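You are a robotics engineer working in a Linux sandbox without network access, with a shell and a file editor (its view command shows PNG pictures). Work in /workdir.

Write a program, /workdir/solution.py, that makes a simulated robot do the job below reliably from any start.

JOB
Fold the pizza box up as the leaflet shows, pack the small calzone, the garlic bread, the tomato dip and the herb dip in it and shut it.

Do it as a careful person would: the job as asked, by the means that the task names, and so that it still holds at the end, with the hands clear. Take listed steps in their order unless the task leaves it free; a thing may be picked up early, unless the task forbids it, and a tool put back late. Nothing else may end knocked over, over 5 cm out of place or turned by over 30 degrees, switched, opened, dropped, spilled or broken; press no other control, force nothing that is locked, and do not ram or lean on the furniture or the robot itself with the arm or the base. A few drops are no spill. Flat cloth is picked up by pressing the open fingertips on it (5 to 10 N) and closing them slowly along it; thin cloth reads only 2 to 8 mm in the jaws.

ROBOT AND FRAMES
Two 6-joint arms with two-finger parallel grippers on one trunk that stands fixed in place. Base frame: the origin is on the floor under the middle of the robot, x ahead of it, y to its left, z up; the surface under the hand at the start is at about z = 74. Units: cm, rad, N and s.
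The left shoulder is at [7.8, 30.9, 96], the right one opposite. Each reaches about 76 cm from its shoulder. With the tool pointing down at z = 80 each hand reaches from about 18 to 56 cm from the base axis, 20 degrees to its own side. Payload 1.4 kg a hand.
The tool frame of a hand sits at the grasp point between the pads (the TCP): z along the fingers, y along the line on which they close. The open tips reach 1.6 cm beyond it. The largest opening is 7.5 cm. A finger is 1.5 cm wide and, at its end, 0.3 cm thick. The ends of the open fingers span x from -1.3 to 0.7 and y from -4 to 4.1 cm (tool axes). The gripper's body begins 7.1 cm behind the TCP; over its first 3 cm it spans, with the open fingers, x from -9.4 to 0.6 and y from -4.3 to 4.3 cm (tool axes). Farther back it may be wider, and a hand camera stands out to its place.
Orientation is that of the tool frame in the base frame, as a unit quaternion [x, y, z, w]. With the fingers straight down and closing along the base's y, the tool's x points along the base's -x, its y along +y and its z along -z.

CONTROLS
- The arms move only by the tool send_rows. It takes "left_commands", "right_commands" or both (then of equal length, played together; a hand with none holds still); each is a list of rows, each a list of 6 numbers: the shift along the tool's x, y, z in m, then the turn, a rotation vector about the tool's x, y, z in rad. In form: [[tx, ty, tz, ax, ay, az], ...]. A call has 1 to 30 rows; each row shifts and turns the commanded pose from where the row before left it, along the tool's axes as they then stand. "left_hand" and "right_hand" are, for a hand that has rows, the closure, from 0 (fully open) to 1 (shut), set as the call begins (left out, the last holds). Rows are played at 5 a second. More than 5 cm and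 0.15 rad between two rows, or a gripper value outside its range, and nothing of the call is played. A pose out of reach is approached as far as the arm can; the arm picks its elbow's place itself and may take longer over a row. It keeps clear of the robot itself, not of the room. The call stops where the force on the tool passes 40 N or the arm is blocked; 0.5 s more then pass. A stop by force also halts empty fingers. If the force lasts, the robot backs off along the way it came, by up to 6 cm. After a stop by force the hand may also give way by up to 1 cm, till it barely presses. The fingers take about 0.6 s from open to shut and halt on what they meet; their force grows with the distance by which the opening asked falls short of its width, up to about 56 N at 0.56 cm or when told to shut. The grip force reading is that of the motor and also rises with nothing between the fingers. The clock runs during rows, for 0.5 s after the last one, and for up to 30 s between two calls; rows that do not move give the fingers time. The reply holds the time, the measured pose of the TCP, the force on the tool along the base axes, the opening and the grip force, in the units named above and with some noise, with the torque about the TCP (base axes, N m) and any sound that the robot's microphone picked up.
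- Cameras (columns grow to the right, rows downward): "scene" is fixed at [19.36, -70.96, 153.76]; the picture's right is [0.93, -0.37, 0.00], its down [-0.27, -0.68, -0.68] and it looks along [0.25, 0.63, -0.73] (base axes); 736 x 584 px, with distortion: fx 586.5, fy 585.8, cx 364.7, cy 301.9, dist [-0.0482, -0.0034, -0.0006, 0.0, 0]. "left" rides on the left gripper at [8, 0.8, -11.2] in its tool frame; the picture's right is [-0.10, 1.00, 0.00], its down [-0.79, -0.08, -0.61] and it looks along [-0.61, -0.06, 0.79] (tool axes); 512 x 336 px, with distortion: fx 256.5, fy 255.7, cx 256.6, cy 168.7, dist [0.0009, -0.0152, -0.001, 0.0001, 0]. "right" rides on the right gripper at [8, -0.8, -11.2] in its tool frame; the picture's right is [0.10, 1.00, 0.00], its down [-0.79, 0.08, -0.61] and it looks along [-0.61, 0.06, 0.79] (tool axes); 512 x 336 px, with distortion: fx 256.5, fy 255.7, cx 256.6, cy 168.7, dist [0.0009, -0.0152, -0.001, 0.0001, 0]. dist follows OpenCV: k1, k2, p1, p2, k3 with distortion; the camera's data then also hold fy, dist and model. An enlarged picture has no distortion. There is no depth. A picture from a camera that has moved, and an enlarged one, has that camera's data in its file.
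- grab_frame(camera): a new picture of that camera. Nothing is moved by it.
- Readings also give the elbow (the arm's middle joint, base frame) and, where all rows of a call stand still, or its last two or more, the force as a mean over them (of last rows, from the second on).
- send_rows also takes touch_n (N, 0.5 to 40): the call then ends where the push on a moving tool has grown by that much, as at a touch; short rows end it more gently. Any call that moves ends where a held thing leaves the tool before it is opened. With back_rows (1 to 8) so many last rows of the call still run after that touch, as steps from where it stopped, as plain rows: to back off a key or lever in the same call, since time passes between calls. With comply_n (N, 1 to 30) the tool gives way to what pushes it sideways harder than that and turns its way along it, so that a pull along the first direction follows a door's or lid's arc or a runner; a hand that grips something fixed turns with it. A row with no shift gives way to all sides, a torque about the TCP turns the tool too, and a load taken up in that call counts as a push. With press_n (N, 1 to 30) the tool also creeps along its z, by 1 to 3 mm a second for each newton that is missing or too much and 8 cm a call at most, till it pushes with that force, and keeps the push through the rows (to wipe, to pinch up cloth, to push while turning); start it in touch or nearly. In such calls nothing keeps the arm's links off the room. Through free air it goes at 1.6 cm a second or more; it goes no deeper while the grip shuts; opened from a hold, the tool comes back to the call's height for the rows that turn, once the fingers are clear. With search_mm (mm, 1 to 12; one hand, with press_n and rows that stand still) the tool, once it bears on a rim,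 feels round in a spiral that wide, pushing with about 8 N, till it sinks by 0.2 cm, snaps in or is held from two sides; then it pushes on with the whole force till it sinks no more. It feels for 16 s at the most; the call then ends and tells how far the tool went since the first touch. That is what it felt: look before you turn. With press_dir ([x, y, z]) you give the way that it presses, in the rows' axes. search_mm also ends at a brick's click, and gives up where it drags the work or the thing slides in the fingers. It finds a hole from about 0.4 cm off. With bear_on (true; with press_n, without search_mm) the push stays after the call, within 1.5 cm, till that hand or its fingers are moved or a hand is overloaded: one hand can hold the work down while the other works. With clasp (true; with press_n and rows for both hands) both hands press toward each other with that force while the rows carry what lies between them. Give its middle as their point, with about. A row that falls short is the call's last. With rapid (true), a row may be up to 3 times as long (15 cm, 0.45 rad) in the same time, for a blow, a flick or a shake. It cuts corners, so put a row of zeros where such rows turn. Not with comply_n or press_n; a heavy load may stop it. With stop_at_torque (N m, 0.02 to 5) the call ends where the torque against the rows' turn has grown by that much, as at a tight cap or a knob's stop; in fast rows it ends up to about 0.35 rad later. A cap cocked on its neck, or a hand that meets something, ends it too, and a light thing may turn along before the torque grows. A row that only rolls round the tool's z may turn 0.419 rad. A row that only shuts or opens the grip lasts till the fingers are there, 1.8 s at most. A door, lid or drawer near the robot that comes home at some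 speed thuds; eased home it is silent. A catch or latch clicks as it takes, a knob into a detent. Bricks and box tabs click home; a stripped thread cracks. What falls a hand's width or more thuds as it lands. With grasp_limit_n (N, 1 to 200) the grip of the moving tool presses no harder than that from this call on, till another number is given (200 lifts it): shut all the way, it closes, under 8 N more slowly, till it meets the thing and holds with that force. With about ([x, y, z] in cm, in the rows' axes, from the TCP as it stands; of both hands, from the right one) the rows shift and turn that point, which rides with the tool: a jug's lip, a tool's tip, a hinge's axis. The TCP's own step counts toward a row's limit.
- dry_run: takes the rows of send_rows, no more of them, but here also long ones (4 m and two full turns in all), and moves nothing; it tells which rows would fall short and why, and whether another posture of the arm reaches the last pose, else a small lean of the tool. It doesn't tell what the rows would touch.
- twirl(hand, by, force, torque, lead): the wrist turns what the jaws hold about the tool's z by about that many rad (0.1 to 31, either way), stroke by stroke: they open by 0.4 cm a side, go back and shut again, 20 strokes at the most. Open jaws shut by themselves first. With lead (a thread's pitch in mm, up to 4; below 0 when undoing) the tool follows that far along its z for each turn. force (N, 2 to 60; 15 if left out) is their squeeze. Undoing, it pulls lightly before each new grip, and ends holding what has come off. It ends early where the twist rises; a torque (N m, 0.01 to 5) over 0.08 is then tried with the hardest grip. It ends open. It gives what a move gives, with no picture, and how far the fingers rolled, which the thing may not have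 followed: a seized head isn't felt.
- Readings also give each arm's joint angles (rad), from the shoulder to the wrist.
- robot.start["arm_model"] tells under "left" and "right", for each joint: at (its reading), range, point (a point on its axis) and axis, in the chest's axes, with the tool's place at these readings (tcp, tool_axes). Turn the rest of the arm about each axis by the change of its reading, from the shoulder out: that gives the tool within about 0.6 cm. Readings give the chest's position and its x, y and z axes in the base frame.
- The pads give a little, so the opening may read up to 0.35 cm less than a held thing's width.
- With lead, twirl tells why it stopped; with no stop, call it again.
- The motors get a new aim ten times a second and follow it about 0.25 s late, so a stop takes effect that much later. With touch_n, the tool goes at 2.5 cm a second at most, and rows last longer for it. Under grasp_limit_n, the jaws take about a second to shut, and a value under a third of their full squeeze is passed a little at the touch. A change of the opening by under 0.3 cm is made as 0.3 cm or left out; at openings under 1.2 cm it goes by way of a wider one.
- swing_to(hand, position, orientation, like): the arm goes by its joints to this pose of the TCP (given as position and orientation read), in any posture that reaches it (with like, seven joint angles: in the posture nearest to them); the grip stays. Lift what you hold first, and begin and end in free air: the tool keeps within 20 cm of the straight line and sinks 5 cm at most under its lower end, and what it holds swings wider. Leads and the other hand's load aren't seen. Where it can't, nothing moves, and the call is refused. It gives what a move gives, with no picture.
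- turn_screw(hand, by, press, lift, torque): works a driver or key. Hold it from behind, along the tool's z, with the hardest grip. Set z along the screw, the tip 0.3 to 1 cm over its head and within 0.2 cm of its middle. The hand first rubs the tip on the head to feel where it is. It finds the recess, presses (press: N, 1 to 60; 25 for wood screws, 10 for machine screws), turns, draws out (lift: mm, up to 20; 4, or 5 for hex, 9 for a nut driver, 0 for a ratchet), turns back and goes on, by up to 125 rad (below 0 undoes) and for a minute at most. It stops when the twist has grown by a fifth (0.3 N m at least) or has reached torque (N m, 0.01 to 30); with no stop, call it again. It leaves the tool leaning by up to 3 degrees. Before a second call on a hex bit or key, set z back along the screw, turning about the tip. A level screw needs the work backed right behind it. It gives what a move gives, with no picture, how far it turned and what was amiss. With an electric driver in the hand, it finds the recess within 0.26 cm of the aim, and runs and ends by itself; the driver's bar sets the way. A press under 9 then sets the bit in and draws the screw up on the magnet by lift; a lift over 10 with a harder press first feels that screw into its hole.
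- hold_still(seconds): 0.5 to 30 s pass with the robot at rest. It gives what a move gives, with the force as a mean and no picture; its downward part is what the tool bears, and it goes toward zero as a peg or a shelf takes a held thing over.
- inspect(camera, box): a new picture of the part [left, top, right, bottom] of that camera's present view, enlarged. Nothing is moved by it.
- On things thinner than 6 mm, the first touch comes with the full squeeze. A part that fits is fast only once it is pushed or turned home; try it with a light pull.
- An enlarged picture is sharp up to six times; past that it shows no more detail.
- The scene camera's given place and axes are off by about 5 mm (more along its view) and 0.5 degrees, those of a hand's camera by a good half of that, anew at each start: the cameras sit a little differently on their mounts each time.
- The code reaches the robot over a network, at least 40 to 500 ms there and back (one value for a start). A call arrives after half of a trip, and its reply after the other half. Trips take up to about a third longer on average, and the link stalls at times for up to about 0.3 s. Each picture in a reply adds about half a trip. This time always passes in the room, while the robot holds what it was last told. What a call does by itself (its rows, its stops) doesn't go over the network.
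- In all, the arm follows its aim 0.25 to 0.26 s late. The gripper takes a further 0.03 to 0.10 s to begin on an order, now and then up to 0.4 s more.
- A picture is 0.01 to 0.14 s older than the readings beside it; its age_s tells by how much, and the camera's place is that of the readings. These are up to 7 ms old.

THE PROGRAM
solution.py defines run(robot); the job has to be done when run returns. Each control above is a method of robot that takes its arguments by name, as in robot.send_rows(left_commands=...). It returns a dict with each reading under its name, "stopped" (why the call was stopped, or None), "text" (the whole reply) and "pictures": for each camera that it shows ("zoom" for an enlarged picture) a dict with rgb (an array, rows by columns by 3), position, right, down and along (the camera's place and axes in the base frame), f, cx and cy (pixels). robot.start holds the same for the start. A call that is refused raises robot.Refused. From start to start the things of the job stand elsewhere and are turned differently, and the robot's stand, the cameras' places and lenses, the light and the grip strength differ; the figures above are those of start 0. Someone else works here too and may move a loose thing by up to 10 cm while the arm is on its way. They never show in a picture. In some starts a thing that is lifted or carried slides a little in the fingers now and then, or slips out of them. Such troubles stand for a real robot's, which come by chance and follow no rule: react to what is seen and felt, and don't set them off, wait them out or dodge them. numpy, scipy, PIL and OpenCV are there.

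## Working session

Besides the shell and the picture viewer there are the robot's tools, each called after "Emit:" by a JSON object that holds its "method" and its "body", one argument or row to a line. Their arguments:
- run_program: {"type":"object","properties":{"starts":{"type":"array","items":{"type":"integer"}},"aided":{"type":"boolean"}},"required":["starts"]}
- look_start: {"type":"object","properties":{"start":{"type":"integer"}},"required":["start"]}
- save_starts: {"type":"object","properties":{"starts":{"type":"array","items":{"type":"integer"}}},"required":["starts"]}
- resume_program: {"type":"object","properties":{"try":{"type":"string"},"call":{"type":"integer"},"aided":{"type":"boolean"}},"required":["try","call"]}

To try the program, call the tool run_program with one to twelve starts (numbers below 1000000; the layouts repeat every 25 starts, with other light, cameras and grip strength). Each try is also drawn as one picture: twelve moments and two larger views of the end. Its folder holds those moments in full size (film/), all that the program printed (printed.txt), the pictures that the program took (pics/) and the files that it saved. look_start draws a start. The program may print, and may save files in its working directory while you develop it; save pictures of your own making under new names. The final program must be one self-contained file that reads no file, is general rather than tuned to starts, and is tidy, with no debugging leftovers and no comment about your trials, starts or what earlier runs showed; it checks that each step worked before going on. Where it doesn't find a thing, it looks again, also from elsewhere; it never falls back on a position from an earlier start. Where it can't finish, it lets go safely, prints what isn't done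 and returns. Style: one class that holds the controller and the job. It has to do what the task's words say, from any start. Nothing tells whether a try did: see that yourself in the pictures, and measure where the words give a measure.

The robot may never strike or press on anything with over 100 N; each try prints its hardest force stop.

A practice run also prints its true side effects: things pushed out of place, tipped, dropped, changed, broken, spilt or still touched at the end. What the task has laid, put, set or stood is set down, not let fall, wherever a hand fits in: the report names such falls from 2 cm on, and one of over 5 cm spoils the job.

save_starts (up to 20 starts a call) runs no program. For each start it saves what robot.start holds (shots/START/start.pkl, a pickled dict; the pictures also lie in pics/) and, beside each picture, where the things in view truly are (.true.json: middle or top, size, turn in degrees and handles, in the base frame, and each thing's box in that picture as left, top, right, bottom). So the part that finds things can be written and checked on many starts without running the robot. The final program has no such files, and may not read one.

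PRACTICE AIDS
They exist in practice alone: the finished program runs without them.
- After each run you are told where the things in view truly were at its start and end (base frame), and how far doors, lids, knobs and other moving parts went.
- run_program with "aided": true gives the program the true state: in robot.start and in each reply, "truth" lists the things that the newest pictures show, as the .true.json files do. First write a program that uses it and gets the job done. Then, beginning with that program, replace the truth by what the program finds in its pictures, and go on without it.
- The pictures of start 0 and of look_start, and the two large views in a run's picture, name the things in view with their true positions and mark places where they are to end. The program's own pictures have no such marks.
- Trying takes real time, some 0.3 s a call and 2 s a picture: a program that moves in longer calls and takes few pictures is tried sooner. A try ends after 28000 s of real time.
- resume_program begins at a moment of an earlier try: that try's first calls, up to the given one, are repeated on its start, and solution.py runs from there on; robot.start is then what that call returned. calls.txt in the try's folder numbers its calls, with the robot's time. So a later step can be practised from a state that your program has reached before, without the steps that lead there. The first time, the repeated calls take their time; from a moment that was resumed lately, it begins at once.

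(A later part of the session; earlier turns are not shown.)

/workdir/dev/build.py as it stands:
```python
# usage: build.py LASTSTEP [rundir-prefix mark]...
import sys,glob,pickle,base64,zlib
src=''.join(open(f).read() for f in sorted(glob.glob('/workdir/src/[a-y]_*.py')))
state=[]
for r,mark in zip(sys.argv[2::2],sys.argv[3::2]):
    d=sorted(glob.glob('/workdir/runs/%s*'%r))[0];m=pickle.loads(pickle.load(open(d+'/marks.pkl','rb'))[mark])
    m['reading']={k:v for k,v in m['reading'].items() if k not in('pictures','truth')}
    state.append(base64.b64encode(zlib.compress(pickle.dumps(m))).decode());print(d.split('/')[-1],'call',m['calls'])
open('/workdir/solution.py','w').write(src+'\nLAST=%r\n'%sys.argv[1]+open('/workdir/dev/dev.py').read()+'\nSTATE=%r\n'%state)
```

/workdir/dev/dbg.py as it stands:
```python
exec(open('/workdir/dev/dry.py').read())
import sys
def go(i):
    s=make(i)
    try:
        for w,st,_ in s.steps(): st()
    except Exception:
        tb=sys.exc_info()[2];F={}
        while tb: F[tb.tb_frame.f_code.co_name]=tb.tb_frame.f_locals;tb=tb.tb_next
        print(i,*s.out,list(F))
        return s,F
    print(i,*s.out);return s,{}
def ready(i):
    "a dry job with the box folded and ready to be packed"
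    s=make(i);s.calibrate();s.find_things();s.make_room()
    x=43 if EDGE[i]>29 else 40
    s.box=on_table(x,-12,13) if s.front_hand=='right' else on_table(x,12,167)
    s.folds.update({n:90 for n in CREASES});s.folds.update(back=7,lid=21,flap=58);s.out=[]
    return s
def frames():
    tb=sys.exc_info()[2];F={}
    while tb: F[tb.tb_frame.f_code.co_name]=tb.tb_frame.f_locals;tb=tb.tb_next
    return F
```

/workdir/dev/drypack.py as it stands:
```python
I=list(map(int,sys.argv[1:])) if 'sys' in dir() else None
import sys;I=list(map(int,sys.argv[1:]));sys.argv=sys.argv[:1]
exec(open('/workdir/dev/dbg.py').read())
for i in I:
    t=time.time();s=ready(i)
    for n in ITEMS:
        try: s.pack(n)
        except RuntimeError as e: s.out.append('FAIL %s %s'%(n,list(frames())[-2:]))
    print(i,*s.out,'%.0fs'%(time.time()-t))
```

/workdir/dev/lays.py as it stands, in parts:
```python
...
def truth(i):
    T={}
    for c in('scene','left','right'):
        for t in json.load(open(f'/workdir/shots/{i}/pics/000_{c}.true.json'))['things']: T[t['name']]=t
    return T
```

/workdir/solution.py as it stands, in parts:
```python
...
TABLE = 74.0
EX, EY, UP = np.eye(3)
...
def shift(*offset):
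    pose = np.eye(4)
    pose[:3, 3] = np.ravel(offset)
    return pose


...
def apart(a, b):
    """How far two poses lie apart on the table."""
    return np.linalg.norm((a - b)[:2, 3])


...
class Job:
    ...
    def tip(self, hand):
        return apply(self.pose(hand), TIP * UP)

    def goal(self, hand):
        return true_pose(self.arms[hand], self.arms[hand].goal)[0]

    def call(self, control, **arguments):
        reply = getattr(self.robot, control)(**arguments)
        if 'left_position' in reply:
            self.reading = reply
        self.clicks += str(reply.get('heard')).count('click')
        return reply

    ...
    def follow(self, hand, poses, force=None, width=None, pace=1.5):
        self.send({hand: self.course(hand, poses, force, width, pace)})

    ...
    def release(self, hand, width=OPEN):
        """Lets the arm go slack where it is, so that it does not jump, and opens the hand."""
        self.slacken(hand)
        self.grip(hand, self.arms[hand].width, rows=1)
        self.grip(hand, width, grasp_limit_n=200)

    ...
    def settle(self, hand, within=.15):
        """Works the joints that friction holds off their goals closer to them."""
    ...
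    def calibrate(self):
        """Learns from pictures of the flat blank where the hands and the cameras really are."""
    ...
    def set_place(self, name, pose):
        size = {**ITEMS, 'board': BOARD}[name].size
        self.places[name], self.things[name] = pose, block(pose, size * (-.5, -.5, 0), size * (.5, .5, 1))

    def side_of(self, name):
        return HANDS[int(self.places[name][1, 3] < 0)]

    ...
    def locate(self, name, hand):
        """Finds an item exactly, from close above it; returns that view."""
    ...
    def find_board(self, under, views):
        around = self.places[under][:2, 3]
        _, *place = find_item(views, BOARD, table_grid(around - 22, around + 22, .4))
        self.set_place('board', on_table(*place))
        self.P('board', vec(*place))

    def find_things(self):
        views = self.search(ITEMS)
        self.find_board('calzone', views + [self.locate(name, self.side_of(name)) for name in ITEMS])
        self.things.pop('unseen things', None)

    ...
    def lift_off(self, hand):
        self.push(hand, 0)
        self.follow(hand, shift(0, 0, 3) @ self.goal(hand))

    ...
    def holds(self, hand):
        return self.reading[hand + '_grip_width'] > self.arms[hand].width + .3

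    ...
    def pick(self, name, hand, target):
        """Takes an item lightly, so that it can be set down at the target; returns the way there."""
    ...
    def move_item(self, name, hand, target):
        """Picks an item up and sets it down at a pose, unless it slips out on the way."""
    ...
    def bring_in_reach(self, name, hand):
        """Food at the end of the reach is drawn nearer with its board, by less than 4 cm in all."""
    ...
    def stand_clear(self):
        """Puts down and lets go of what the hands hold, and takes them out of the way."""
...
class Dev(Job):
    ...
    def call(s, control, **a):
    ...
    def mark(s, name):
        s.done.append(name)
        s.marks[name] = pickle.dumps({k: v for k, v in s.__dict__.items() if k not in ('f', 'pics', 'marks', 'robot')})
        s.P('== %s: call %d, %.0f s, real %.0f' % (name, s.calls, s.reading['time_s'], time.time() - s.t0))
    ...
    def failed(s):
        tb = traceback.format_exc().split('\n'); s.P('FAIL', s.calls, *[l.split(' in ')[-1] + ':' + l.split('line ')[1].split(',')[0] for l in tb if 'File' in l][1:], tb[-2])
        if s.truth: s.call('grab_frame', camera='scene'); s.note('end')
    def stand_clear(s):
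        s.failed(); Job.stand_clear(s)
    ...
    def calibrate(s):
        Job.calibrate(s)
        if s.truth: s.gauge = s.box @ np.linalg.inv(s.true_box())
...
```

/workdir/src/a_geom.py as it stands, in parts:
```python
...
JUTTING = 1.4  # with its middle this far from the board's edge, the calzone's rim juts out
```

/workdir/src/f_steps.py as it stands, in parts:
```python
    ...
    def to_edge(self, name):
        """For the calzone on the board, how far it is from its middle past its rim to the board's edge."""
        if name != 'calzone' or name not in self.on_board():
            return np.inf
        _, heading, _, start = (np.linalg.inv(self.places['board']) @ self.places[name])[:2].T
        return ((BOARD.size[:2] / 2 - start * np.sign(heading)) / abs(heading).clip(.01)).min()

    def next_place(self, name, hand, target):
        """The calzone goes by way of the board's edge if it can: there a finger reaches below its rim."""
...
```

```bash
cd /workdir && export OMP_NUM_THREADS=1 && (timeout 560 python3 dev/drypack.py $(seq 0 12) > tmp/dp1.txt 2>&1 & timeout 560 python3 dev/drypack.py $(seq 13 24) > tmp/dp2.txt 2>&1; wait); cat tmp/dp1.txt tmp/dp2.txt | python3 -c "
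import sys,re
for l in sys.stdin:
    print(l.split()[0], *re.findall(r'DRAW|FAIL \w+|ca[-a-z]*\[[\d.]+|ga(?=\[)|z\d+(?= ga| to)|\d+s$', l.strip())[:12])"
```

```text
0 ca[0.0 ca[0.0 ca[0.0 ca[0.0 z16 ga z11 13s
1 ca[0.0 ca[0.3 ca[0.0 ca[0.3 z20 ga z16 11s
2 ca[1.2 ca[1.3 ca[1.2 ca[1.3 z16 ga z10 10s
3 ca[0.0 ca[0.0 ca[0.0 ca[0.0 z11 ga z20 14s
4 ca[0.0 ca[0.0 ca[0.0 ca[0.0 z16 ga z11 9s
5 ca[0.1 ca[0.0 ca[0.1 ca[0.0 z14 ga z11 12s
6 ca[0.1 ca[0.0 ca[0.1 ca[0.0 z11 ga z11 12s
7 ca[0.0 ca[0.0 ca[0.0 ca[0.0 z11 ga z14 12s
8 ca[2.4 ca[0.7 ca[2.4 ca[0.7 z10 ga z17 11s
9 DRAW ga ca-shift[12.8 ca-shift[19.9 ca[7.6 z10 12s
10 ca[1.3 ca[0.4 ca[1.3 ca[0.4 z12 ga z11 12s
11 ca[0.0 ca[0.0 ca[0.0 ca[0.0 z14 ga z11 13s
12 ca[0.0 ca[0.0 ca[0.0 ca[0.0 z20 ga z10 11s
13 ca[0.0 ca[0.0 ca[0.0 ca[0.0 z16 ga z11 13s
14 ca[0.0 ca[0.0 ca[0.0 ca[0.0 z16 ga z12 13s
15 ca[5.9 ca[2.8 ca[5.9 ca[2.8 z12 ga z11 10s
16 DRAW ca[3.4 ca[1.3 ca[3.4 ca[1.3 z10 ga z10 10s
17 ca[0.0 ca[0.0 ca[0.0 ca[0.0 z12 ga z14 11s
18 ca[0.0 ca[0.0 ca[0.0 ca[0.0 z20 ga z10 13s
19 ga ca-shift[10.1 ca-shift[17.9 ca[5.9 z13 8s
20 ca[0.0 ca[0.0 ca[0.0 ca[0.0 z20 ga z10 11s
21 DRAW ga ca[5.4 ca[5.9 ca[5.4 ca[5.9 z16 11s
22 ca[0.0 ca[0.0 ca[0.0 ca[0.0 z10 ga z10 10s
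23 ca[0.0 ca[0.0 ca[0.0 ca[0.0 z20 ga z10 12s
24 ga ca[4.1 ca[5.9 ca[4.1 ca[5.9 z16 11s
```

```bash
cd /workdir
cat > dev/x16.py <<'EOF'

def run(robot):
    s = Dev(robot); name = 'calzone'
    try:
        s.calibrate(); s.find_things(); s.mark('calibrate'); s.mark('find_things')
        h = s.side_of(name)
        def wf(): return '%.2f/%.1f' % (s.reading[h + '_grip_width'], s.reading[h + '_finger_force'])
        def held():
            s.call('grab_frame', camera=h); t = s.truth[name]
            return '%s dz %.1f t%d' % (wf(), t['centre'][2] - s.tip(h)[2], t['tilt'])
        P = s.P; out = []; s.P = lambda *a: out.append('*') if a[0] == '!!' else None
        s.bring_in_reach(name, h); home = s.places[name].copy()
        for rep in range(4):
            try:
                out[:] = []
                s.find_board(name, [s.locate(name, h)])
                edge = s.next_place(name, h, home)
                s.move_item(name, h, edge); s.locate(name, h); out.append('edge %.1f' % s.to_edge(name))
                way = s.pick(name, h, home); out += ['cost %.1f tip %.1f' % (way.cost, s.tip(h)[2] - TABLE), wf()]
                up = shift(0, 0, 3) @ s.goal(h)
                s.follow(h, up, 0, pace=2.5); out += ['| up', held()]
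                a = -4 * home[:3, 1]
                for k in range(2):
                    if s.holds(h): s.follow(h, [shift(o) @ up for o in (a, a + 2 * UP, 2 * UP, 0 * a) * 5], pace=2.5); out += ['|', held()]
                if s.holds(h):
                    above, down = way.setting.poses
                    s.follow(h, shift(0, 0, 1.2) @ down); s.settle(h, .3); s.follow(h, shift(0, 0, -.1) @ down, pace=.4)
                    s.release(h, way.setting.width); s.follow(h, above); s.set_place(name, home)
                else: out.append('DROP'); s.release(h); s.lift_off(h)
                s.locate(name, h); out += ['miss %.1f' % apart(home, s.places[name]), 't%d' % s.truth[name]['tilt'], 'board', s.truth['serving board']['centre'][:2]]
                P(*out)
            except RuntimeError as e:
                P(*out, 'ERR', e); s.stand_clear()
    except Exception:
        s.P = P; s.failed(); s.P('CRASH')
    finally:
        pickle.dump(s.pics, open('pics.pkl', 'wb'))
EOF
python3 dev/build.py shut && cat dev/x16.py >> solution.py
```

```text
(no output)
```

Emit:
{"method": "run_program", "body": {
  "starts": [109,110,114,115,133,142],
  "aided": true
}}

```text
start 109: the program ran to its end; ended at 640 s after 543 calls; force stops 0; side effects: none; picture: runs/083_start109/film.png
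truly, at the start (base frame, cm): pizza box middle [44.6, -3.1, 74.1], turned 24.0 degrees; small calzone middle [64.8, 44.2, 76.5], turned -100.0 degrees; pizza box inside top [44.5, -3.0, 74.3], turned 24.0 degrees; garlic bread middle [62.5, 31.2, 76.2], turned -100.0 degrees; tomato dip middle [58.7, -36.8, 75.5], turned 29.0 degrees; herb dip middle [43.4, -39.8, 75.5], turned -109.0 degrees; pizza box left front ear middle [38.8, -19.7, 74.1], turned to -0.0 degrees (shut 90.0, open 0.0); pizza box left side middle [33.5, -8.1, 74.1], turned to 0.0 degrees (shut 90.0, open 0.0); pizza box front wall middle [49.8, -14.6, 74.1], turned to -0.0 degrees (shut 90.0, open 0.0); pizza box wall top middle [50.9, -17.2, 74.1], turned to -0.0 degrees (shut 90.0, open 0.0); pizza box inner wall middle [52.1, -19.7, 74.1], turned to 0.0 degrees (shut 90.0, open 0.0); pizza box left back ear middle [28.4, 3.3, 74.1], turned to 0.0 degrees (shut 90.0, open 0.0); pizza box lid flap middle [29.6, 30.0, 74.1], turned to 0.0 degrees (shut 90.0, open 0.0); pizza box back wall middle [39.4, 8.4, 74.1], turned to -0.0 degrees (shut 90.0, open 0.0); pizza box right front ear middle [60.9, -9.7, 74.1], turned to -0.0 degrees (shut 90.0, open 0.0); pizza box right side middle [55.6, 1.9, 74.1], turned to 0.0 degrees (shut 90.0, open 0.0)
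truly, at the end (base frame, cm): pizza box middle [44.6, -3.1, 74.1], turned 24.0 degrees; small calzone middle [64.4, 37.8, 76.5], turned -167.0 degrees; pizza box inside top [44.5, -3.0, 74.3], turned 24.0 degrees; garlic bread middle [56.6, 30.4, 76.2], turned -104.0 degrees; tomato dip middle [58.7, -36.8, 75.5], turned 29.0 degrees; herb dip middle [43.4, -39.8, 75.5], turned -109.0 degrees; serving board middle [58.8, 37.5, 74.5], turned 163.0 degrees; pizza box right lid wing middle [44.4, 24.3, 74.1], turned to 0.0 degrees (shut 90.0, open 0.0); pizza box left front ear middle [38.8, -19.7, 74.1], turned to -0.0 degrees (shut 90.0, open 0.0); pizza box right back ear middle [50.4, 13.3, 74.1], turned to 0.0 degrees (shut 90.0, open 0.0); pepper mill middle [87.0, 55.0, 83.0], turned -90.0 degrees; pizza box lid flap middle [29.6, 30.0, 74.1], turned to 0.0 degrees (shut 90.0, open 0.0); pizza box lid middle [34.4, 19.4, 74.1], turned to 0.0 degrees (shut 90.0, open 0.0); pizza box inner wall middle [52.1, -19.7, 74.1], turned to 0.0 degrees (shut 90.0, open 0.0); pizza box left side middle [33.5, -8.1, 74.1], turned to 0.0 degrees (shut 90.0, open 0.0); pizza box wall top middle [50.9, -17.2, 74.1], turned to -0.0 degrees (shut 90.0, open 0.0)
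truly, parts that move: pizza box left front ear turns from 90 (shut) to 0 (open) degrees: -0 at the start, -0 to -0 on the way, -0 at the end; pizza box left side turns from 90 (shut) to 0 (open) degrees: 0 at the start, 0 to 0 on the way, 0 at the end; pizza box front wall turns from 90 (shut) to 0 (open) degrees: -0 at the start, -0 to -0 on the way, -0 at the end; pizza box wall top turns from 90 (shut) to 0 (open) degrees: -0 at the start, -0 to -0 on the way, -0 at the end; pizza box inner wall turns from 90 (shut) to 0 (open) degrees: 0 at the start, 0 to 0 on the way, 0 at the end; pizza box left back ear turns from 90 (shut) to 0 (open) degrees: 0 at the start, 0 to 0 on the way, 0 at the end; pizza box lid flap turns from 90 (shut) to 0 (open) degrees: 0 at the start, 0 to 0 on the way, 0 at the end; pizza box back wall turns from 90 (shut) to 0 (open) degrees: -0 at the start, -0 to -0 on the way, -0 at the end

start 110: the program ran to its end; ended at 578 s after 518 calls; force stops 0; side effects: none; picture: runs/083_start110/film.png
truly, at the start (base frame, cm): pizza box middle [45.8, -5.3, 74.1], turned -13.0 degrees; small calzone middle [61.8, 41.9, 76.5], turned 139.0 degrees; pizza box inside top [45.9, -5.1, 74.3], turned -13.0 degrees; garlic bread middle [51.9, 50.7, 76.2], turned 139.0 degrees; tomato dip middle [36.9, -32.8, 75.5], turned 127.0 degrees; herb dip middle [54.3, -40.0, 75.5], turned -11.0 degrees; pizza box left front ear middle [31.1, -14.9, 74.1], turned to -0.0 degrees (shut 90.0, open 0.0); pizza box front wall middle [42.9, -17.6, 74.1], turned to -0.0 degrees (shut 90.0, open 0.0); pizza box wall top middle [42.2, -20.3, 74.1], turned to -0.0 degrees (shut 90.0, open 0.0); pizza box inner wall middle [41.6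, -23.0, 74.1], turned to 0.0 degrees (shut 90.0, open 0.0); pizza box left side middle [34.0, -2.5, 74.1], turned to 0.0 degrees (shut 90.0, open 0.0); pizza box right front ear middle [54.6, -20.5, 74.1], turned to -0.0 degrees (shut 90.0, open 0.0); pizza box right side middle [57.6, -8.1, 74.1], turned to 0.0 degrees (shut 90.0, open 0.0); pizza box left back ear middle [37.0, 9.7, 74.1], turned to 0.0 degrees (shut 90.0, open 0.0); pizza box back wall middle [48.8, 7.0, 74.1], turned to -0.0 degrees (shut 90.0, open 0.0); pizza box right back ear middle [60.5, 4.1, 74.1], turned to 0.0 degrees (shut 90.0, open 0.0)
truly, at the end (base frame, cm): pizza box middle [45.8, -5.3, 74.1], turned -13.0 degrees; small calzone middle [62.3, 41.6, 76.5], turned 139.0 degrees; pizza box inside top [45.9, -5.1, 74.3], turned -13.0 degrees; garlic bread middle [51.9, 50.4, 76.2], turned 138.0 degrees; tomato dip middle [36.9, -32.8, 75.5], turned 127.0 degrees; herb dip middle [54.3, -40.0, 75.5], turned -11.0 degrees; serving board middle [57.2, 45.6, 74.5], turned 48.0 degrees; pizza box lid flap middle [54.3, 30.1, 74.1], turned to 0.0 degrees (shut 90.0, open 0.0); pizza box lid middle [51.6, 18.7, 74.1], turned to 0.0 degrees (shut 90.0, open 0.0); pizza box right lid wing middle [62.5, 16.5, 74.1], turned to 0.0 degrees (shut 90.0, open 0.0); pizza box left lid wing middle [40.8, 21.6, 74.1], turned to 0.0 degrees (shut 90.0, open 0.0); pizza box inner wall middle [41.6, -23.0, 74.1], turned to 0.0 degrees (shut 90.0, open 0.0); pizza box wall top middle [42.2, -20.3, 74.1], turned to -0.0 degrees (shut 90.0, open 0.0); pizza box left front ear middle [31.1, -14.9, 74.1], turned to -0.0 degrees (shut 90.0, open 0.0); pizza box front wall middle [42.9, -17.6, 74.1], turned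 to -0.0 degrees (shut 90.0, open 0.0); box leaflet middle [76.4, 8.8, 87.3], turned -101.0 degrees
truly, parts that move: pizza box left front ear turns from 90 (shut) to 0 (open) degrees: -0 at the start, -0 to -0 on the way, -0 at the end; pizza box front wall turns from 90 (shut) to 0 (open) degrees: -0 at the start, -0 to -0 on the way, -0 at the end; pizza box wall top turns from 90 (shut) to 0 (open) degrees: -0 at the start, -0 to -0 on the way, -0 at the end; pizza box inner wall turns from 90 (shut) to 0 (open) degrees: 0 at the start, 0 to 0 on the way, 0 at the end; pizza box left side turns from 90 (shut) to 0 (open) degrees: 0 at the start, 0 to 0 on the way, 0 at the end; pizza box right front ear turns from 90 (shut) to 0 (open) degrees: -0 at the start, -0 to -0 on the way, -0 at the end; pizza box right side turns from 90 (shut) to 0 (open) degrees: 0 at the start, 0 to 0 on the way, 0 at the end; pizza box left back ear turns from 90 (shut) to 0 (open) degrees: 0 at the start, 0 to 0 on the way, 0 at the end

start 114: the program ran to its end; ended at 574 s after 482 calls; force stops 0; side effects: none; picture: runs/083_start114/film.png
truly, at the start (base frame, cm): pizza box middle [39.1, -3.2, 74.1], turned 37.0 degrees; small calzone middle [51.5, 46.0, 76.5], turned 87.0 degrees; pizza box inside top [39.0, -3.1, 74.3], turned 37.0 degrees; garlic bread middle [52.4, 59.1, 76.2], turned 87.0 degrees; tomato dip middle [27.3, -39.6, 75.5], turned -32.0 degrees; herb dip middle [38.1, -34.3, 75.5], turned 176.0 degrees; pizza box left side middle [29.5, -10.6, 74.1], turned to 0.0 degrees (shut 90.0, open 0.0); pizza box right lid wing middle [32.7, 23.4, 74.1], turned to 0.0 degrees (shut 90.0, open 0.0); pizza box right back ear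 middle [41.1, 14.1, 74.1], turned to 0.0 degrees (shut 90.0, open 0.0); pizza box left front ear middle [37.3, -20.7, 74.1], turned to -0.0 degrees (shut 90.0, open 0.0); pizza box lid middle [24.1, 16.4, 74.1], turned to -0.0 degrees (shut 90.0, open 0.0); pizza box back wall middle [31.4, 6.8, 74.1], turned to -0.0 degrees (shut 90.0, open 0.0); pizza box left back ear middle [21.9, -0.6, 74.1], turned to 0.0 degrees (shut 90.0, open 0.0); pizza box front wall middle [46.8, -13.3, 74.1], turned to -0.0 degrees (shut 90.0, open 0.0); pizza box wall top middle [48.5, -15.5, 74.1], turned to -0.0 degrees (shut 90.0, open 0.0); pizza box lid flap middle [17.0, 25.7, 74.1], turned to 0.0 degrees (shut 90.0, open 0.0)
truly, at the end (base frame, cm): pizza box middle [39.1, -3.2, 74.1], turned 37.0 degrees; small calzone middle [51.6, 46.2, 76.5], turned 87.0 degrees; garlic bread middle [52.0, 59.1, 76.2], turned 85.0 degrees; tomato dip middle [27.3, -39.6, 75.5], turned -32.0 degrees; herb dip middle [38.1, -34.3, 75.5], turned 176.0 degrees; serving board middle [51.2, 51.9, 74.5], turned -6.0 degrees; pizza box left front ear middle [37.3, -20.7, 74.1], turned to -0.0 degrees (shut 90.0, open 0.0); pizza box right lid wing middle [32.7, 23.4, 74.1], turned to 0.0 degrees (shut 90.0, open 0.0); pizza box left side middle [29.5, -10.6, 74.1], turned to 0.0 degrees (shut 90.0, open 0.0); pizza box inner wall middle [50.2, -17.6, 74.1], turned to 0.0 degrees (shut 90.0, open 0.0); pizza box wall top middle [48.5, -15.5, 74.1], turned to -0.0 degrees (shut 90.0, open 0.0); pizza box front wall middle [46.8, -13.3, 74.1], turned to -0.0 degrees (shut 90.0, open 0.0); pepper mill middle [82.0, 65.0, 83.0], turned -90.0 degrees; pizza box right back ear middle [41.1, 14.1,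 74.1], turned to 0.0 degrees (shut 90.0, open 0.0); box leaflet middle [69.7, 13.7, 87.3], turned -81.0 degrees; pizza box lid flap middle [17.0, 25.7, 74.1], turned to 0.0 degrees (shut 90.0, open 0.0)
truly, parts that move: pizza box left side turns from 90 (shut) to 0 (open) degrees: 0 at the start, 0 to 0 on the way, 0 at the end; pizza box right lid wing turns from 90 (shut) to 0 (open) degrees: 0 at the start, 0 to 0 on the way, 0 at the end; pizza box right back ear turns from 90 (shut) to 0 (open) degrees: 0 at the start, 0 to 0 on the way, 0 at the end; pizza box left front ear turns from 90 (shut) to 0 (open) degrees: -0 at the start, -0 to -0 on the way, -0 at the end; pizza box lid turns from 90 (shut) to 0 (open) degrees: -0 at the start, -0 to -0 on the way, -0 at the end; pizza box back wall turns from 90 (shut) to 0 (open) degrees: -0 at the start, -0 to -0 on the way, -0 at the end; pizza box left back ear turns from 90 (shut) to 0 (open) degrees: 0 at the start, 0 to 0 on the way, 0 at the end; pizza box front wall turns from 90 (shut) to 0 (open) degrees: -0 at the start, -0 to -0 on the way, -0 at the end

start 115: the program ran to its end; ended at 733 s after 604 calls; force stops 0; side effects: none; picture: runs/083_start115/film.png
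truly, at the start (base frame, cm): pizza box middle [48.3, -2.3, 74.1], turned 16.0 degrees; small calzone middle [66.5, 50.4, 76.5], turned 156.0 degrees; pizza box inside top [48.3, -2.2, 74.3], turned 16.0 degrees; garlic bread middle [54.5, 55.9, 76.2], turned 156.0 degrees; tomato dip middle [70.2, -27.2, 75.5], turned -51.0 degrees; herb dip middle [58.3, -28.5, 75.5], turned 173.0 degrees; pizza box lid flap middle [38.6, 32.7, 74.1], turned to 0.0 degrees (shut 90.0, open 0.0); pizza box left front ear middle [40.1, -17.9, 74.1], turned to -0.0 degrees (shut 90.0, open 0.0); pizza box left lid wing middle [30.9, 18.8, 74.1], turned to 0.0 degrees (shut 90.0, open 0.0); pizza box inner wall middle [53.2, -19.8, 74.1], turned to 0.0 degrees (shut 90.0, open 0.0); pizza box lid middle [41.7, 21.5, 74.1], turned to 0.0 degrees (shut 90.0, open 0.0); pizza box wall top middle [52.5, -17.2, 74.1], turned to -0.0 degrees (shut 90.0, open 0.0); pizza box front wall middle [51.7, -14.5, 74.1], turned to -0.0 degrees (shut 90.0, open 0.0); pizza box right lid wing middle [52.4, 24.8, 74.1], turned to 0.0 degrees (shut 90.0, open 0.0); serving board middle [61.1, 53.0, 74.5], turned 66.0 degrees
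truly, at the end (base frame, cm): pizza box middle [48.3, -2.3, 74.1], turned 16.0 degrees; small calzone middle [67.0, 50.6, 76.5], turned 158.0 degrees; pizza box inside top [48.3, -2.2, 74.3], turned 16.0 degrees; garlic bread middle [54.6, 55.4, 76.2], turned 153.0 degrees; tomato dip middle [70.2, -27.2, 75.5], turned -51.0 degrees; herb dip middle [58.3, -28.5, 75.5], turned 173.0 degrees; serving board middle [61.0, 52.1, 74.5], turned 63.0 degrees; pizza box left front ear middle [40.1, -17.9, 74.1], turned to -0.0 degrees (shut 90.0, open 0.0); pizza box right lid wing middle [52.4, 24.8, 74.1], turned to 0.0 degrees (shut 90.0, open 0.0); pizza box lid flap middle [38.6, 32.7, 74.1], turned to 0.0 degrees (shut 90.0, open 0.0); pizza box inner wall middle [53.2, -19.8, 74.1], turned to 0.0 degrees (shut 90.0, open 0.0); pizza box wall top middle [52.5, -17.2, 74.1], turned to -0.0 degrees (shut 90.0, open 0.0); pizza box lid middle [41.7, 21.5, 74.1], turned to 0.0 degrees (shut 90.0, open 0.0); pizza box front wall middle [51.7, -14.5, 74.1], turned to -0.0 degrees (shut 90.0, open 0.0); pizza box left side middle [36.7, -5.6, 74.1], turned to 0.0 degrees (shut 90.0, open 0.0); pepper mill middle [92.0, 70.0, 83.0], turned -90.0 degrees
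truly, parts that move: pizza box lid flap turns from 90 (shut) to 0 (open) degrees: 0 at the start, 0 to 0 on the way, 0 at the end; pizza box left front ear turns from 90 (shut) to 0 (open) degrees: -0 at the start, -0 to -0 on the way, -0 at the end; pizza box left lid wing turns from 90 (shut) to 0 (open) degrees: 0 at the start, 0 to 0 on the way, 0 at the end; pizza box inner wall turns from 90 (shut) to 0 (open) degrees: 0 at the start, 0 to 0 on the way, 0 at the end; pizza box lid turns from 90 (shut) to 0 (open) degrees: 0 at the start, 0 to 0 on the way, 0 at the end; pizza box wall top turns from 90 (shut) to 0 (open) degrees: -0 at the start, -0 to -0 on the way, -0 at the end; pizza box front wall turns from 90 (shut) to 0 (open) degrees: -0 at the start, -0 to -0 on the way, -0 at the end; pizza box right lid wing turns from 90 (shut) to 0 (open) degrees: 0 at the start, 0 to 0 on the way, 0 at the end

start 133: the program ran to its end; ended at 660 s after 544 calls; force stops 0; side effects: none; picture: runs/083_start133/film.png
truly, at the start (base frame, cm): pizza box middle [46.2, 8.3, 74.1], turned -16.0 degrees; small calzone middle [58.6, 55.3, 76.5], turned 144.0 degrees; pizza box inside top [46.2, 8.5, 74.3], turned -16.0 degrees; garlic bread middle [48.1, 63.1, 76.2], turned 144.0 degrees; tomato dip middle [72.5, -24.2, 75.5], turned -78.0 degrees; herb dip middle [49.0, -26.7, 75.5], turned 95.0 degrees; pizza box left front ear middle [31.1, -0.7, 74.1], turned to -0.0 degrees (shut 90.0, open 0.0); pizza box wall top middle [42.0, -6.5, 74.1], turned to -0.0 degrees (shut 90.0, open 0.0); pizza box inner wall middle [41.3, -9.2, 74.1], turned to 0.0 degrees (shut 90.0, open 0.0); pizza box front wall middle [42.8, -3.9, 74.1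], turned to -0.0 degrees (shut 90.0, open 0.0); pizza box left side middle [34.5, 11.6, 74.1], turned to 0.0 degrees (shut 90.0, open 0.0); pizza box right front ear middle [54.4, -7.2, 74.1], turned to -0.0 degrees (shut 90.0, open 0.0); serving board middle [53.9, 58.9, 74.5], turned 54.0 degrees; pizza box left lid wing middle [42.2, 35.4, 74.1], turned to 0.0 degrees (shut 90.0, open 0.0); pizza box left back ear middle [37.9, 23.7, 74.1], turned to 0.0 degrees (shut 90.0, open 0.0); pizza box right side middle [57.9, 5.0, 74.1], turned to 0.0 degrees (shut 90.0, open 0.0)
truly, at the end (base frame, cm): pizza box middle [46.2, 8.3, 74.1], turned -16.0 degrees; small calzone middle [58.5, 55.1, 76.5], turned 146.0 degrees; pizza box inside top [46.2, 8.5, 74.3], turned -16.0 degrees; garlic bread middle [48.1, 62.7, 76.2], turned 142.0 degrees; tomato dip middle [72.5, -24.2, 75.5], turned -78.0 degrees; herb dip middle [49.0, -26.7, 75.5], turned 95.0 degrees; serving board middle [53.8, 58.2, 74.5], turned 52.0 degrees; pizza box lid flap middle [56.0, 43.3, 74.1], turned to 0.0 degrees (shut 90.0, open 0.0); pizza box lid middle [52.9, 32.1, 74.1], turned to 0.0 degrees (shut 90.0, open 0.0); pizza box left lid wing middle [42.2, 35.4, 74.1], turned to 0.0 degrees (shut 90.0, open 0.0); pizza box right lid wing middle [63.7, 29.4, 74.1], turned to 0.0 degrees (shut 90.0, open 0.0); pizza box back wall middle [49.6, 20.5, 74.1], turned to -0.0 degrees (shut 90.0, open 0.0); pizza box left back ear middle [37.9, 23.7, 74.1], turned to 0.0 degrees (shut 90.0, open 0.0); pizza box inner wall middle [41.3, -9.2, 74.1], turned to 0.0 degrees (shut 90.0, open 0.0); pizza box right back ear middle [61.2, 17.1, 74.1], turned to 0.0 degrees (shut 90.0, open 0.0); pizza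 box wall top middle [42.0, -6.5, 74.1], turned to -0.0 degrees (shut 90.0, open 0.0)
truly, parts that move: pizza box left front ear turns from 90 (shut) to 0 (open) degrees: -0 at the start, -0 to -0 on the way, -0 at the end; pizza box wall top turns from 90 (shut) to 0 (open) degrees: -0 at the start, -0 to -0 on the way, -0 at the end; pizza box inner wall turns from 90 (shut) to 0 (open) degrees: 0 at the start, 0 to 0 on the way, 0 at the end; pizza box front wall turns from 90 (shut) to 0 (open) degrees: -0 at the start, -0 to -0 on the way, -0 at the end; pizza box left side turns from 90 (shut) to 0 (open) degrees: 0 at the start, 0 to 0 on the way, 0 at the end; pizza box right front ear turns from 90 (shut) to 0 (open) degrees: -0 at the start, -0 to -0 on the way, -0 at the end; pizza box left lid wing turns from 90 (shut) to 0 (open) degrees: 0 at the start, 0 to 0 on the way, 0 at the end; pizza box left back ear turns from 90 (shut) to 0 (open) degrees: 0 at the start, 0 to 0 on the way, 0 at the end

start 142: the program ran to its end; ended at 521 s after 449 calls; force stops 0; side effects: none; picture: runs/083_start142/film.png
truly, at the start (base frame, cm): pizza box middle [40.8, -0.7, 74.1], turned 31.0 degrees; small calzone middle [42.9, 41.4, 76.5], turned 66.0 degrees; pizza box inside top [40.7, -0.6, 74.3], turned 31.0 degrees; garlic bread middle [48.4, 53.4, 76.2], turned 66.0 degrees; tomato dip middle [62.5, -39.5, 75.5], turned -77.0 degrees; herb dip middle [46.9, -35.0, 75.5], turned -40.0 degrees; pizza box left side middle [30.5, -7.0, 74.1], turned to 0.0 degrees (shut 90.0, open 0.0); pizza box left front ear middle [37.1, -17.9, 74.1], turned to 0.0 degrees (shut 90.0, open 0.0); pizza box left back ear middle [24.0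, 3.8, 74.1], turned to 0.0 degrees (shut 90.0, open 0.0); pizza box front wall middle [47.4, -11.5, 74.1], turned to -0.0 degrees (shut 90.0, open 0.0); serving board middle [45.5, 46.8, 74.5], turned -24.0 degrees; pizza box wall top middle [48.8, -13.9, 74.1], turned to -0.0 degrees (shut 90.0, open 0.0); pizza box inner wall middle [50.2, -16.2, 74.1], turned to -0.0 degrees (shut 90.0, open 0.0); pizza box back wall middle [34.3, 10.1, 74.1], turned to -0.0 degrees (shut 90.0, open 0.0); pizza box right side middle [51.2, 5.6, 74.1], turned to 0.0 degrees (shut 90.0, open 0.0); pizza box lid flap middle [22.0, 30.4, 74.1], turned to 0.0 degrees (shut 90.0, open 0.0)
truly, at the end (base frame, cm): pizza box middle [40.8, -0.7, 74.1], turned 31.0 degrees; small calzone middle [42.3, 41.5, 76.5], turned 68.0 degrees; pizza box inside top [40.7, -0.6, 74.3], turned 31.0 degrees; garlic bread middle [47.9, 53.5, 76.2], turned 64.0 degrees; tomato dip middle [62.5, -39.5, 75.5], turned -77.0 degrees; herb dip middle [46.9, -35.0, 75.5], turned -40.0 degrees; serving board middle [44.6, 47.1, 74.5], turned -27.0 degrees; pizza box right lid wing middle [37.4, 26.5, 74.1], turned to 0.0 degrees (shut 90.0, open 0.0); pizza box left front ear middle [37.1, -17.9, 74.1], turned to 0.0 degrees (shut 90.0, open 0.0); pizza box lid flap middle [22.0, 30.4, 74.1], turned to 0.0 degrees (shut 90.0, open 0.0); pizza box right back ear middle [44.7, 16.3, 74.1], turned to 0.0 degrees (shut 90.0, open 0.0); pizza box lid middle [28.0, 20.4, 74.1], turned to 0.0 degrees (shut 90.0, open 0.0); pizza box back wall middle [34.3, 10.1, 74.1], turned to -0.0 degrees (shut 90.0, open 0.0); pizza box inner wall middle [50.2, -16.2, 74.1], turned to -0.0 degrees (shut 90.0, open 0.0); pizza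 box left side middle [30.5, -7.0, 74.1], turned to 0.0 degrees (shut 90.0, open 0.0); pizza box wall top middle [48.8, -13.9, 74.1], turned to -0.0 degrees (shut 90.0, open 0.0)
truly, parts that move: pizza box left side turns from 90 (shut) to 0 (open) degrees: 0 at the start, 0 to 0 on the way, 0 at the end; pizza box left front ear turns from 90 (shut) to 0 (open) degrees: 0 at the start, 0 to 0 on the way, 0 at the end; pizza box left back ear turns from 90 (shut) to 0 (open) degrees: 0 at the start, 0 to 0 on the way, 0 at the end; pizza box front wall turns from 90 (shut) to 0 (open) degrees: -0 at the start, -0 to -0 on the way, -0 at the end; pizza box wall top turns from 90 (shut) to 0 (open) degrees: -0 at the start, -0 to -0 on the way, -0 at the end; pizza box inner wall turns from 90 (shut) to 0 (open) degrees: -0 at the start, -0 to -0 on the way, -0 at the end; pizza box back wall turns from 90 (shut) to 0 (open) degrees: -0 at the start, -0 to -0 on the way, -0 at the end; pizza box right side turns from 90 (shut) to 0 (open) degrees: 0 at the start, 0 to 0 on the way, 0 at the end
```

```bash
cd /workdir && for d in runs/083_*; do echo ${d##*start}; sed -n '/== find_things/,$p' $d/log.txt | tail -n +2 | cut -c1-190; done
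```

```text
109
edge 6.7 cost 3.6 tip 1.7 4.73/5.6 | up 4.73/5.7 dz 0.6 t1 | 4.73/5.7 dz 0.8 t2 * | 3.04/0.1 dz -1.7 t0 DROP miss 3.5 t0 board [60.6, 37.4]
edge 1.2 cost 4.2 tip 1.0 4.99/4.9 * | up 3.13/0.2 dz -1.5 t0 DROP miss 6.3 t0 board [59.9, 37.6]
edge 4.8 cost 12.7 tip 1.9 4.78/7.0 | up 4.78/6.8 dz 0.5 t2 | 4.76/6.4 dz 0.7 t2 | 4.76/6.2 dz 0.6 t2 miss 1.0 t0 board [59.4, 37.4]
edge 1.9 cost 6.0 tip 1.0 5.13/2.8 * * | up 3.10/0.2 dz -1.5 t0 DROP miss 6.1 t0 board [58.8, 37.5]
110
edge 1.7 cost 0.4 tip 0.7 4.80/2.8 | up 4.80/3.0 dz 1.6 t0 | 4.80/3.0 dz 1.7 t1 | 4.80/2.3 dz 1.8 t1 miss 0.5 t0 board [57.3, 45.7]
edge 1.5 cost 0.4 tip 0.7 4.80/3.9 | up 4.80/3.9 dz 1.5 t0 | 4.80/3.3 dz 1.7 t1 | 4.62/4.0 dz 1.1 t19 miss 1.0 t1 board [57.3, 45.6]
edge 1.5 cost 0.3 tip 0.7 4.50/3.9 | up 4.50/3.6 dz 1.6 t2 | 4.50/3.5 dz 1.8 t1 | 4.50/3.8 dz 1.6 t1 miss 1.0 t1 board [57.2, 45.6]
edge 1.5 cost 0.4 tip 0.7 4.53/3.0 | up 4.53/3.4 dz 1.5 t1 | 4.53/3.4 dz 1.8 t2 | 4.53/4.0 dz 1.7 t2 miss 0.7 t1 board [57.2, 45.6]
114
edge 1.6 cost 0.0 tip 0.6 4.79/3.3 | up 4.79/2.8 dz 1.7 t0 | 4.79/2.7 dz 1.8 t1 | 4.79/3.2 dz 1.8 t0 miss 0.2 t0 board [51.9, 52.0]
edge 1.6 cost 0.0 tip 0.6 4.76/3.3 | up 4.76/3.4 dz 1.8 t0 | 4.76/3.6 dz 1.7 t1 | 4.76/3.3 dz 1.8 t1 miss 0.7 t0 board [51.7, 52.0]
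edge 1.4 cost 0.0 tip 0.7 4.76/3.5 | up 4.76/4.2 dz 1.8 t1 | 4.76/3.5 dz 1.7 t1 | 4.76/3.4 dz 1.8 t1 miss 0.7 t0 board [51.3, 51.9]
edge 1.6 cost 0.0 tip 0.7 4.76/3.6 | up 4.76/3.0 dz 1.8 t0 | 4.76/2.9 dz 1.7 t1 | 4.76/3.7 dz 1.8 t1 miss 0.2 t0 board [51.2, 51.9]
115
edge 2.0 cost 2.1 tip 0.8 4.80/4.8 | up 4.80/3.5 dz 1.3 t0 | 4.80/3.5 dz 1.4 t1 | 4.80/4.0 dz 1.5 t2 miss 0.7 t0 board [61.0, 52.8]
edge 1.3 cost 1.9 tip 0.9 4.80/3.8 | up 4.80/4.5 dz 1.4 t0 | 4.80/4.5 dz 1.7 t0 | 4.78/4.1 dz 1.3 t1 miss 0.5 t0 board [61.0, 52.4]
edge 1.9 cost 1.8 tip 0.9 4.80/4.4 | up 4.80/3.7 dz 1.4 t0 | 4.80/3.6 dz 1.5 t1 | 4.80/3.6 dz 1.6 t1 miss 0.7 t0 board [61.0, 52.1]
edge 2.0 cost 1.5 tip 0.8 4.80/4.9 | up 4.80/4.2 dz 1.4 t1 | 4.78/3.9 dz 1.8 t2 | 4.78/3.7 dz 1.6 t1 miss 0.8 t0 board [61.0, 52.1]
133
edge 1.4 cost 0.8 tip 0.6 4.82/3.5 | up 4.82/3.4 dz 1.7 t0 | 4.82/3.0 dz 1.6 t0 | 4.82/3.1 dz 1.6 t0 miss 0.4 t0 board [53.8, 58.7]
edge 1.8 cost 0.8 tip 0.7 4.78/3.4 | up 4.78/3.3 dz 1.8 t0 | 4.78/3.6 dz 1.6 t1 | 4.78/3.6 dz 1.5 t0 miss 0.5 t0 board [53.8, 58.7]
edge 1.3 cost 0.7 tip 0.7 4.82/3.1 | up 4.82/3.0 dz 1.7 t0 | 4.82/3.5 dz 1.6 t1 | 4.82/2.6 dz 1.6 t0 miss 0.5 t0 board [53.8, 58.5]
edge 1.2 cost 0.8 tip 0.7 4.74/3.5 | up 4.74/3.6 dz 1.7 t1 | 4.74/3.2 dz 1.5 t1 | 4.74/3.6 dz 1.6 t1 miss 0.2 t0 board [53.8, 58.2]
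142
edge 1.4 cost 0.0 tip 0.5 4.82/3.3 | up 4.82/3.6 dz 1.9 t1 * | 3.20/0.0 dz -0.7 t0 DROP miss 2.1 t0 board [45.5, 46.8]
edge 1.2 cost 0.0 tip 0.5 4.79/3.7 | up 4.79/3.9 dz 1.9 t1 | 4.79/4.0 dz 1.9 t0 | 4.79/3.5 dz 1.9 t1 miss 0.8 t0 board [45.2, 46.9]
edge 1.5 cost 0.0 tip 0.5 4.79/3.6 | up 4.79/3.8 dz 2.0 t1 | 4.79/2.9 dz 1.8 t3 | 4.79/3.0 dz 1.7 t3 miss 0.6 t0 board [44.9, 47.0]
edge 1.3 cost 0.0 tip 0.5 4.79/4.0 | up 4.79/3.7 dz 1.9 t1 | 4.79/3.8 dz 2.0 t1 | 4.79/3.7 dz 1.9 t1 miss 0.5 t0 board [44.6, 47.1]
```

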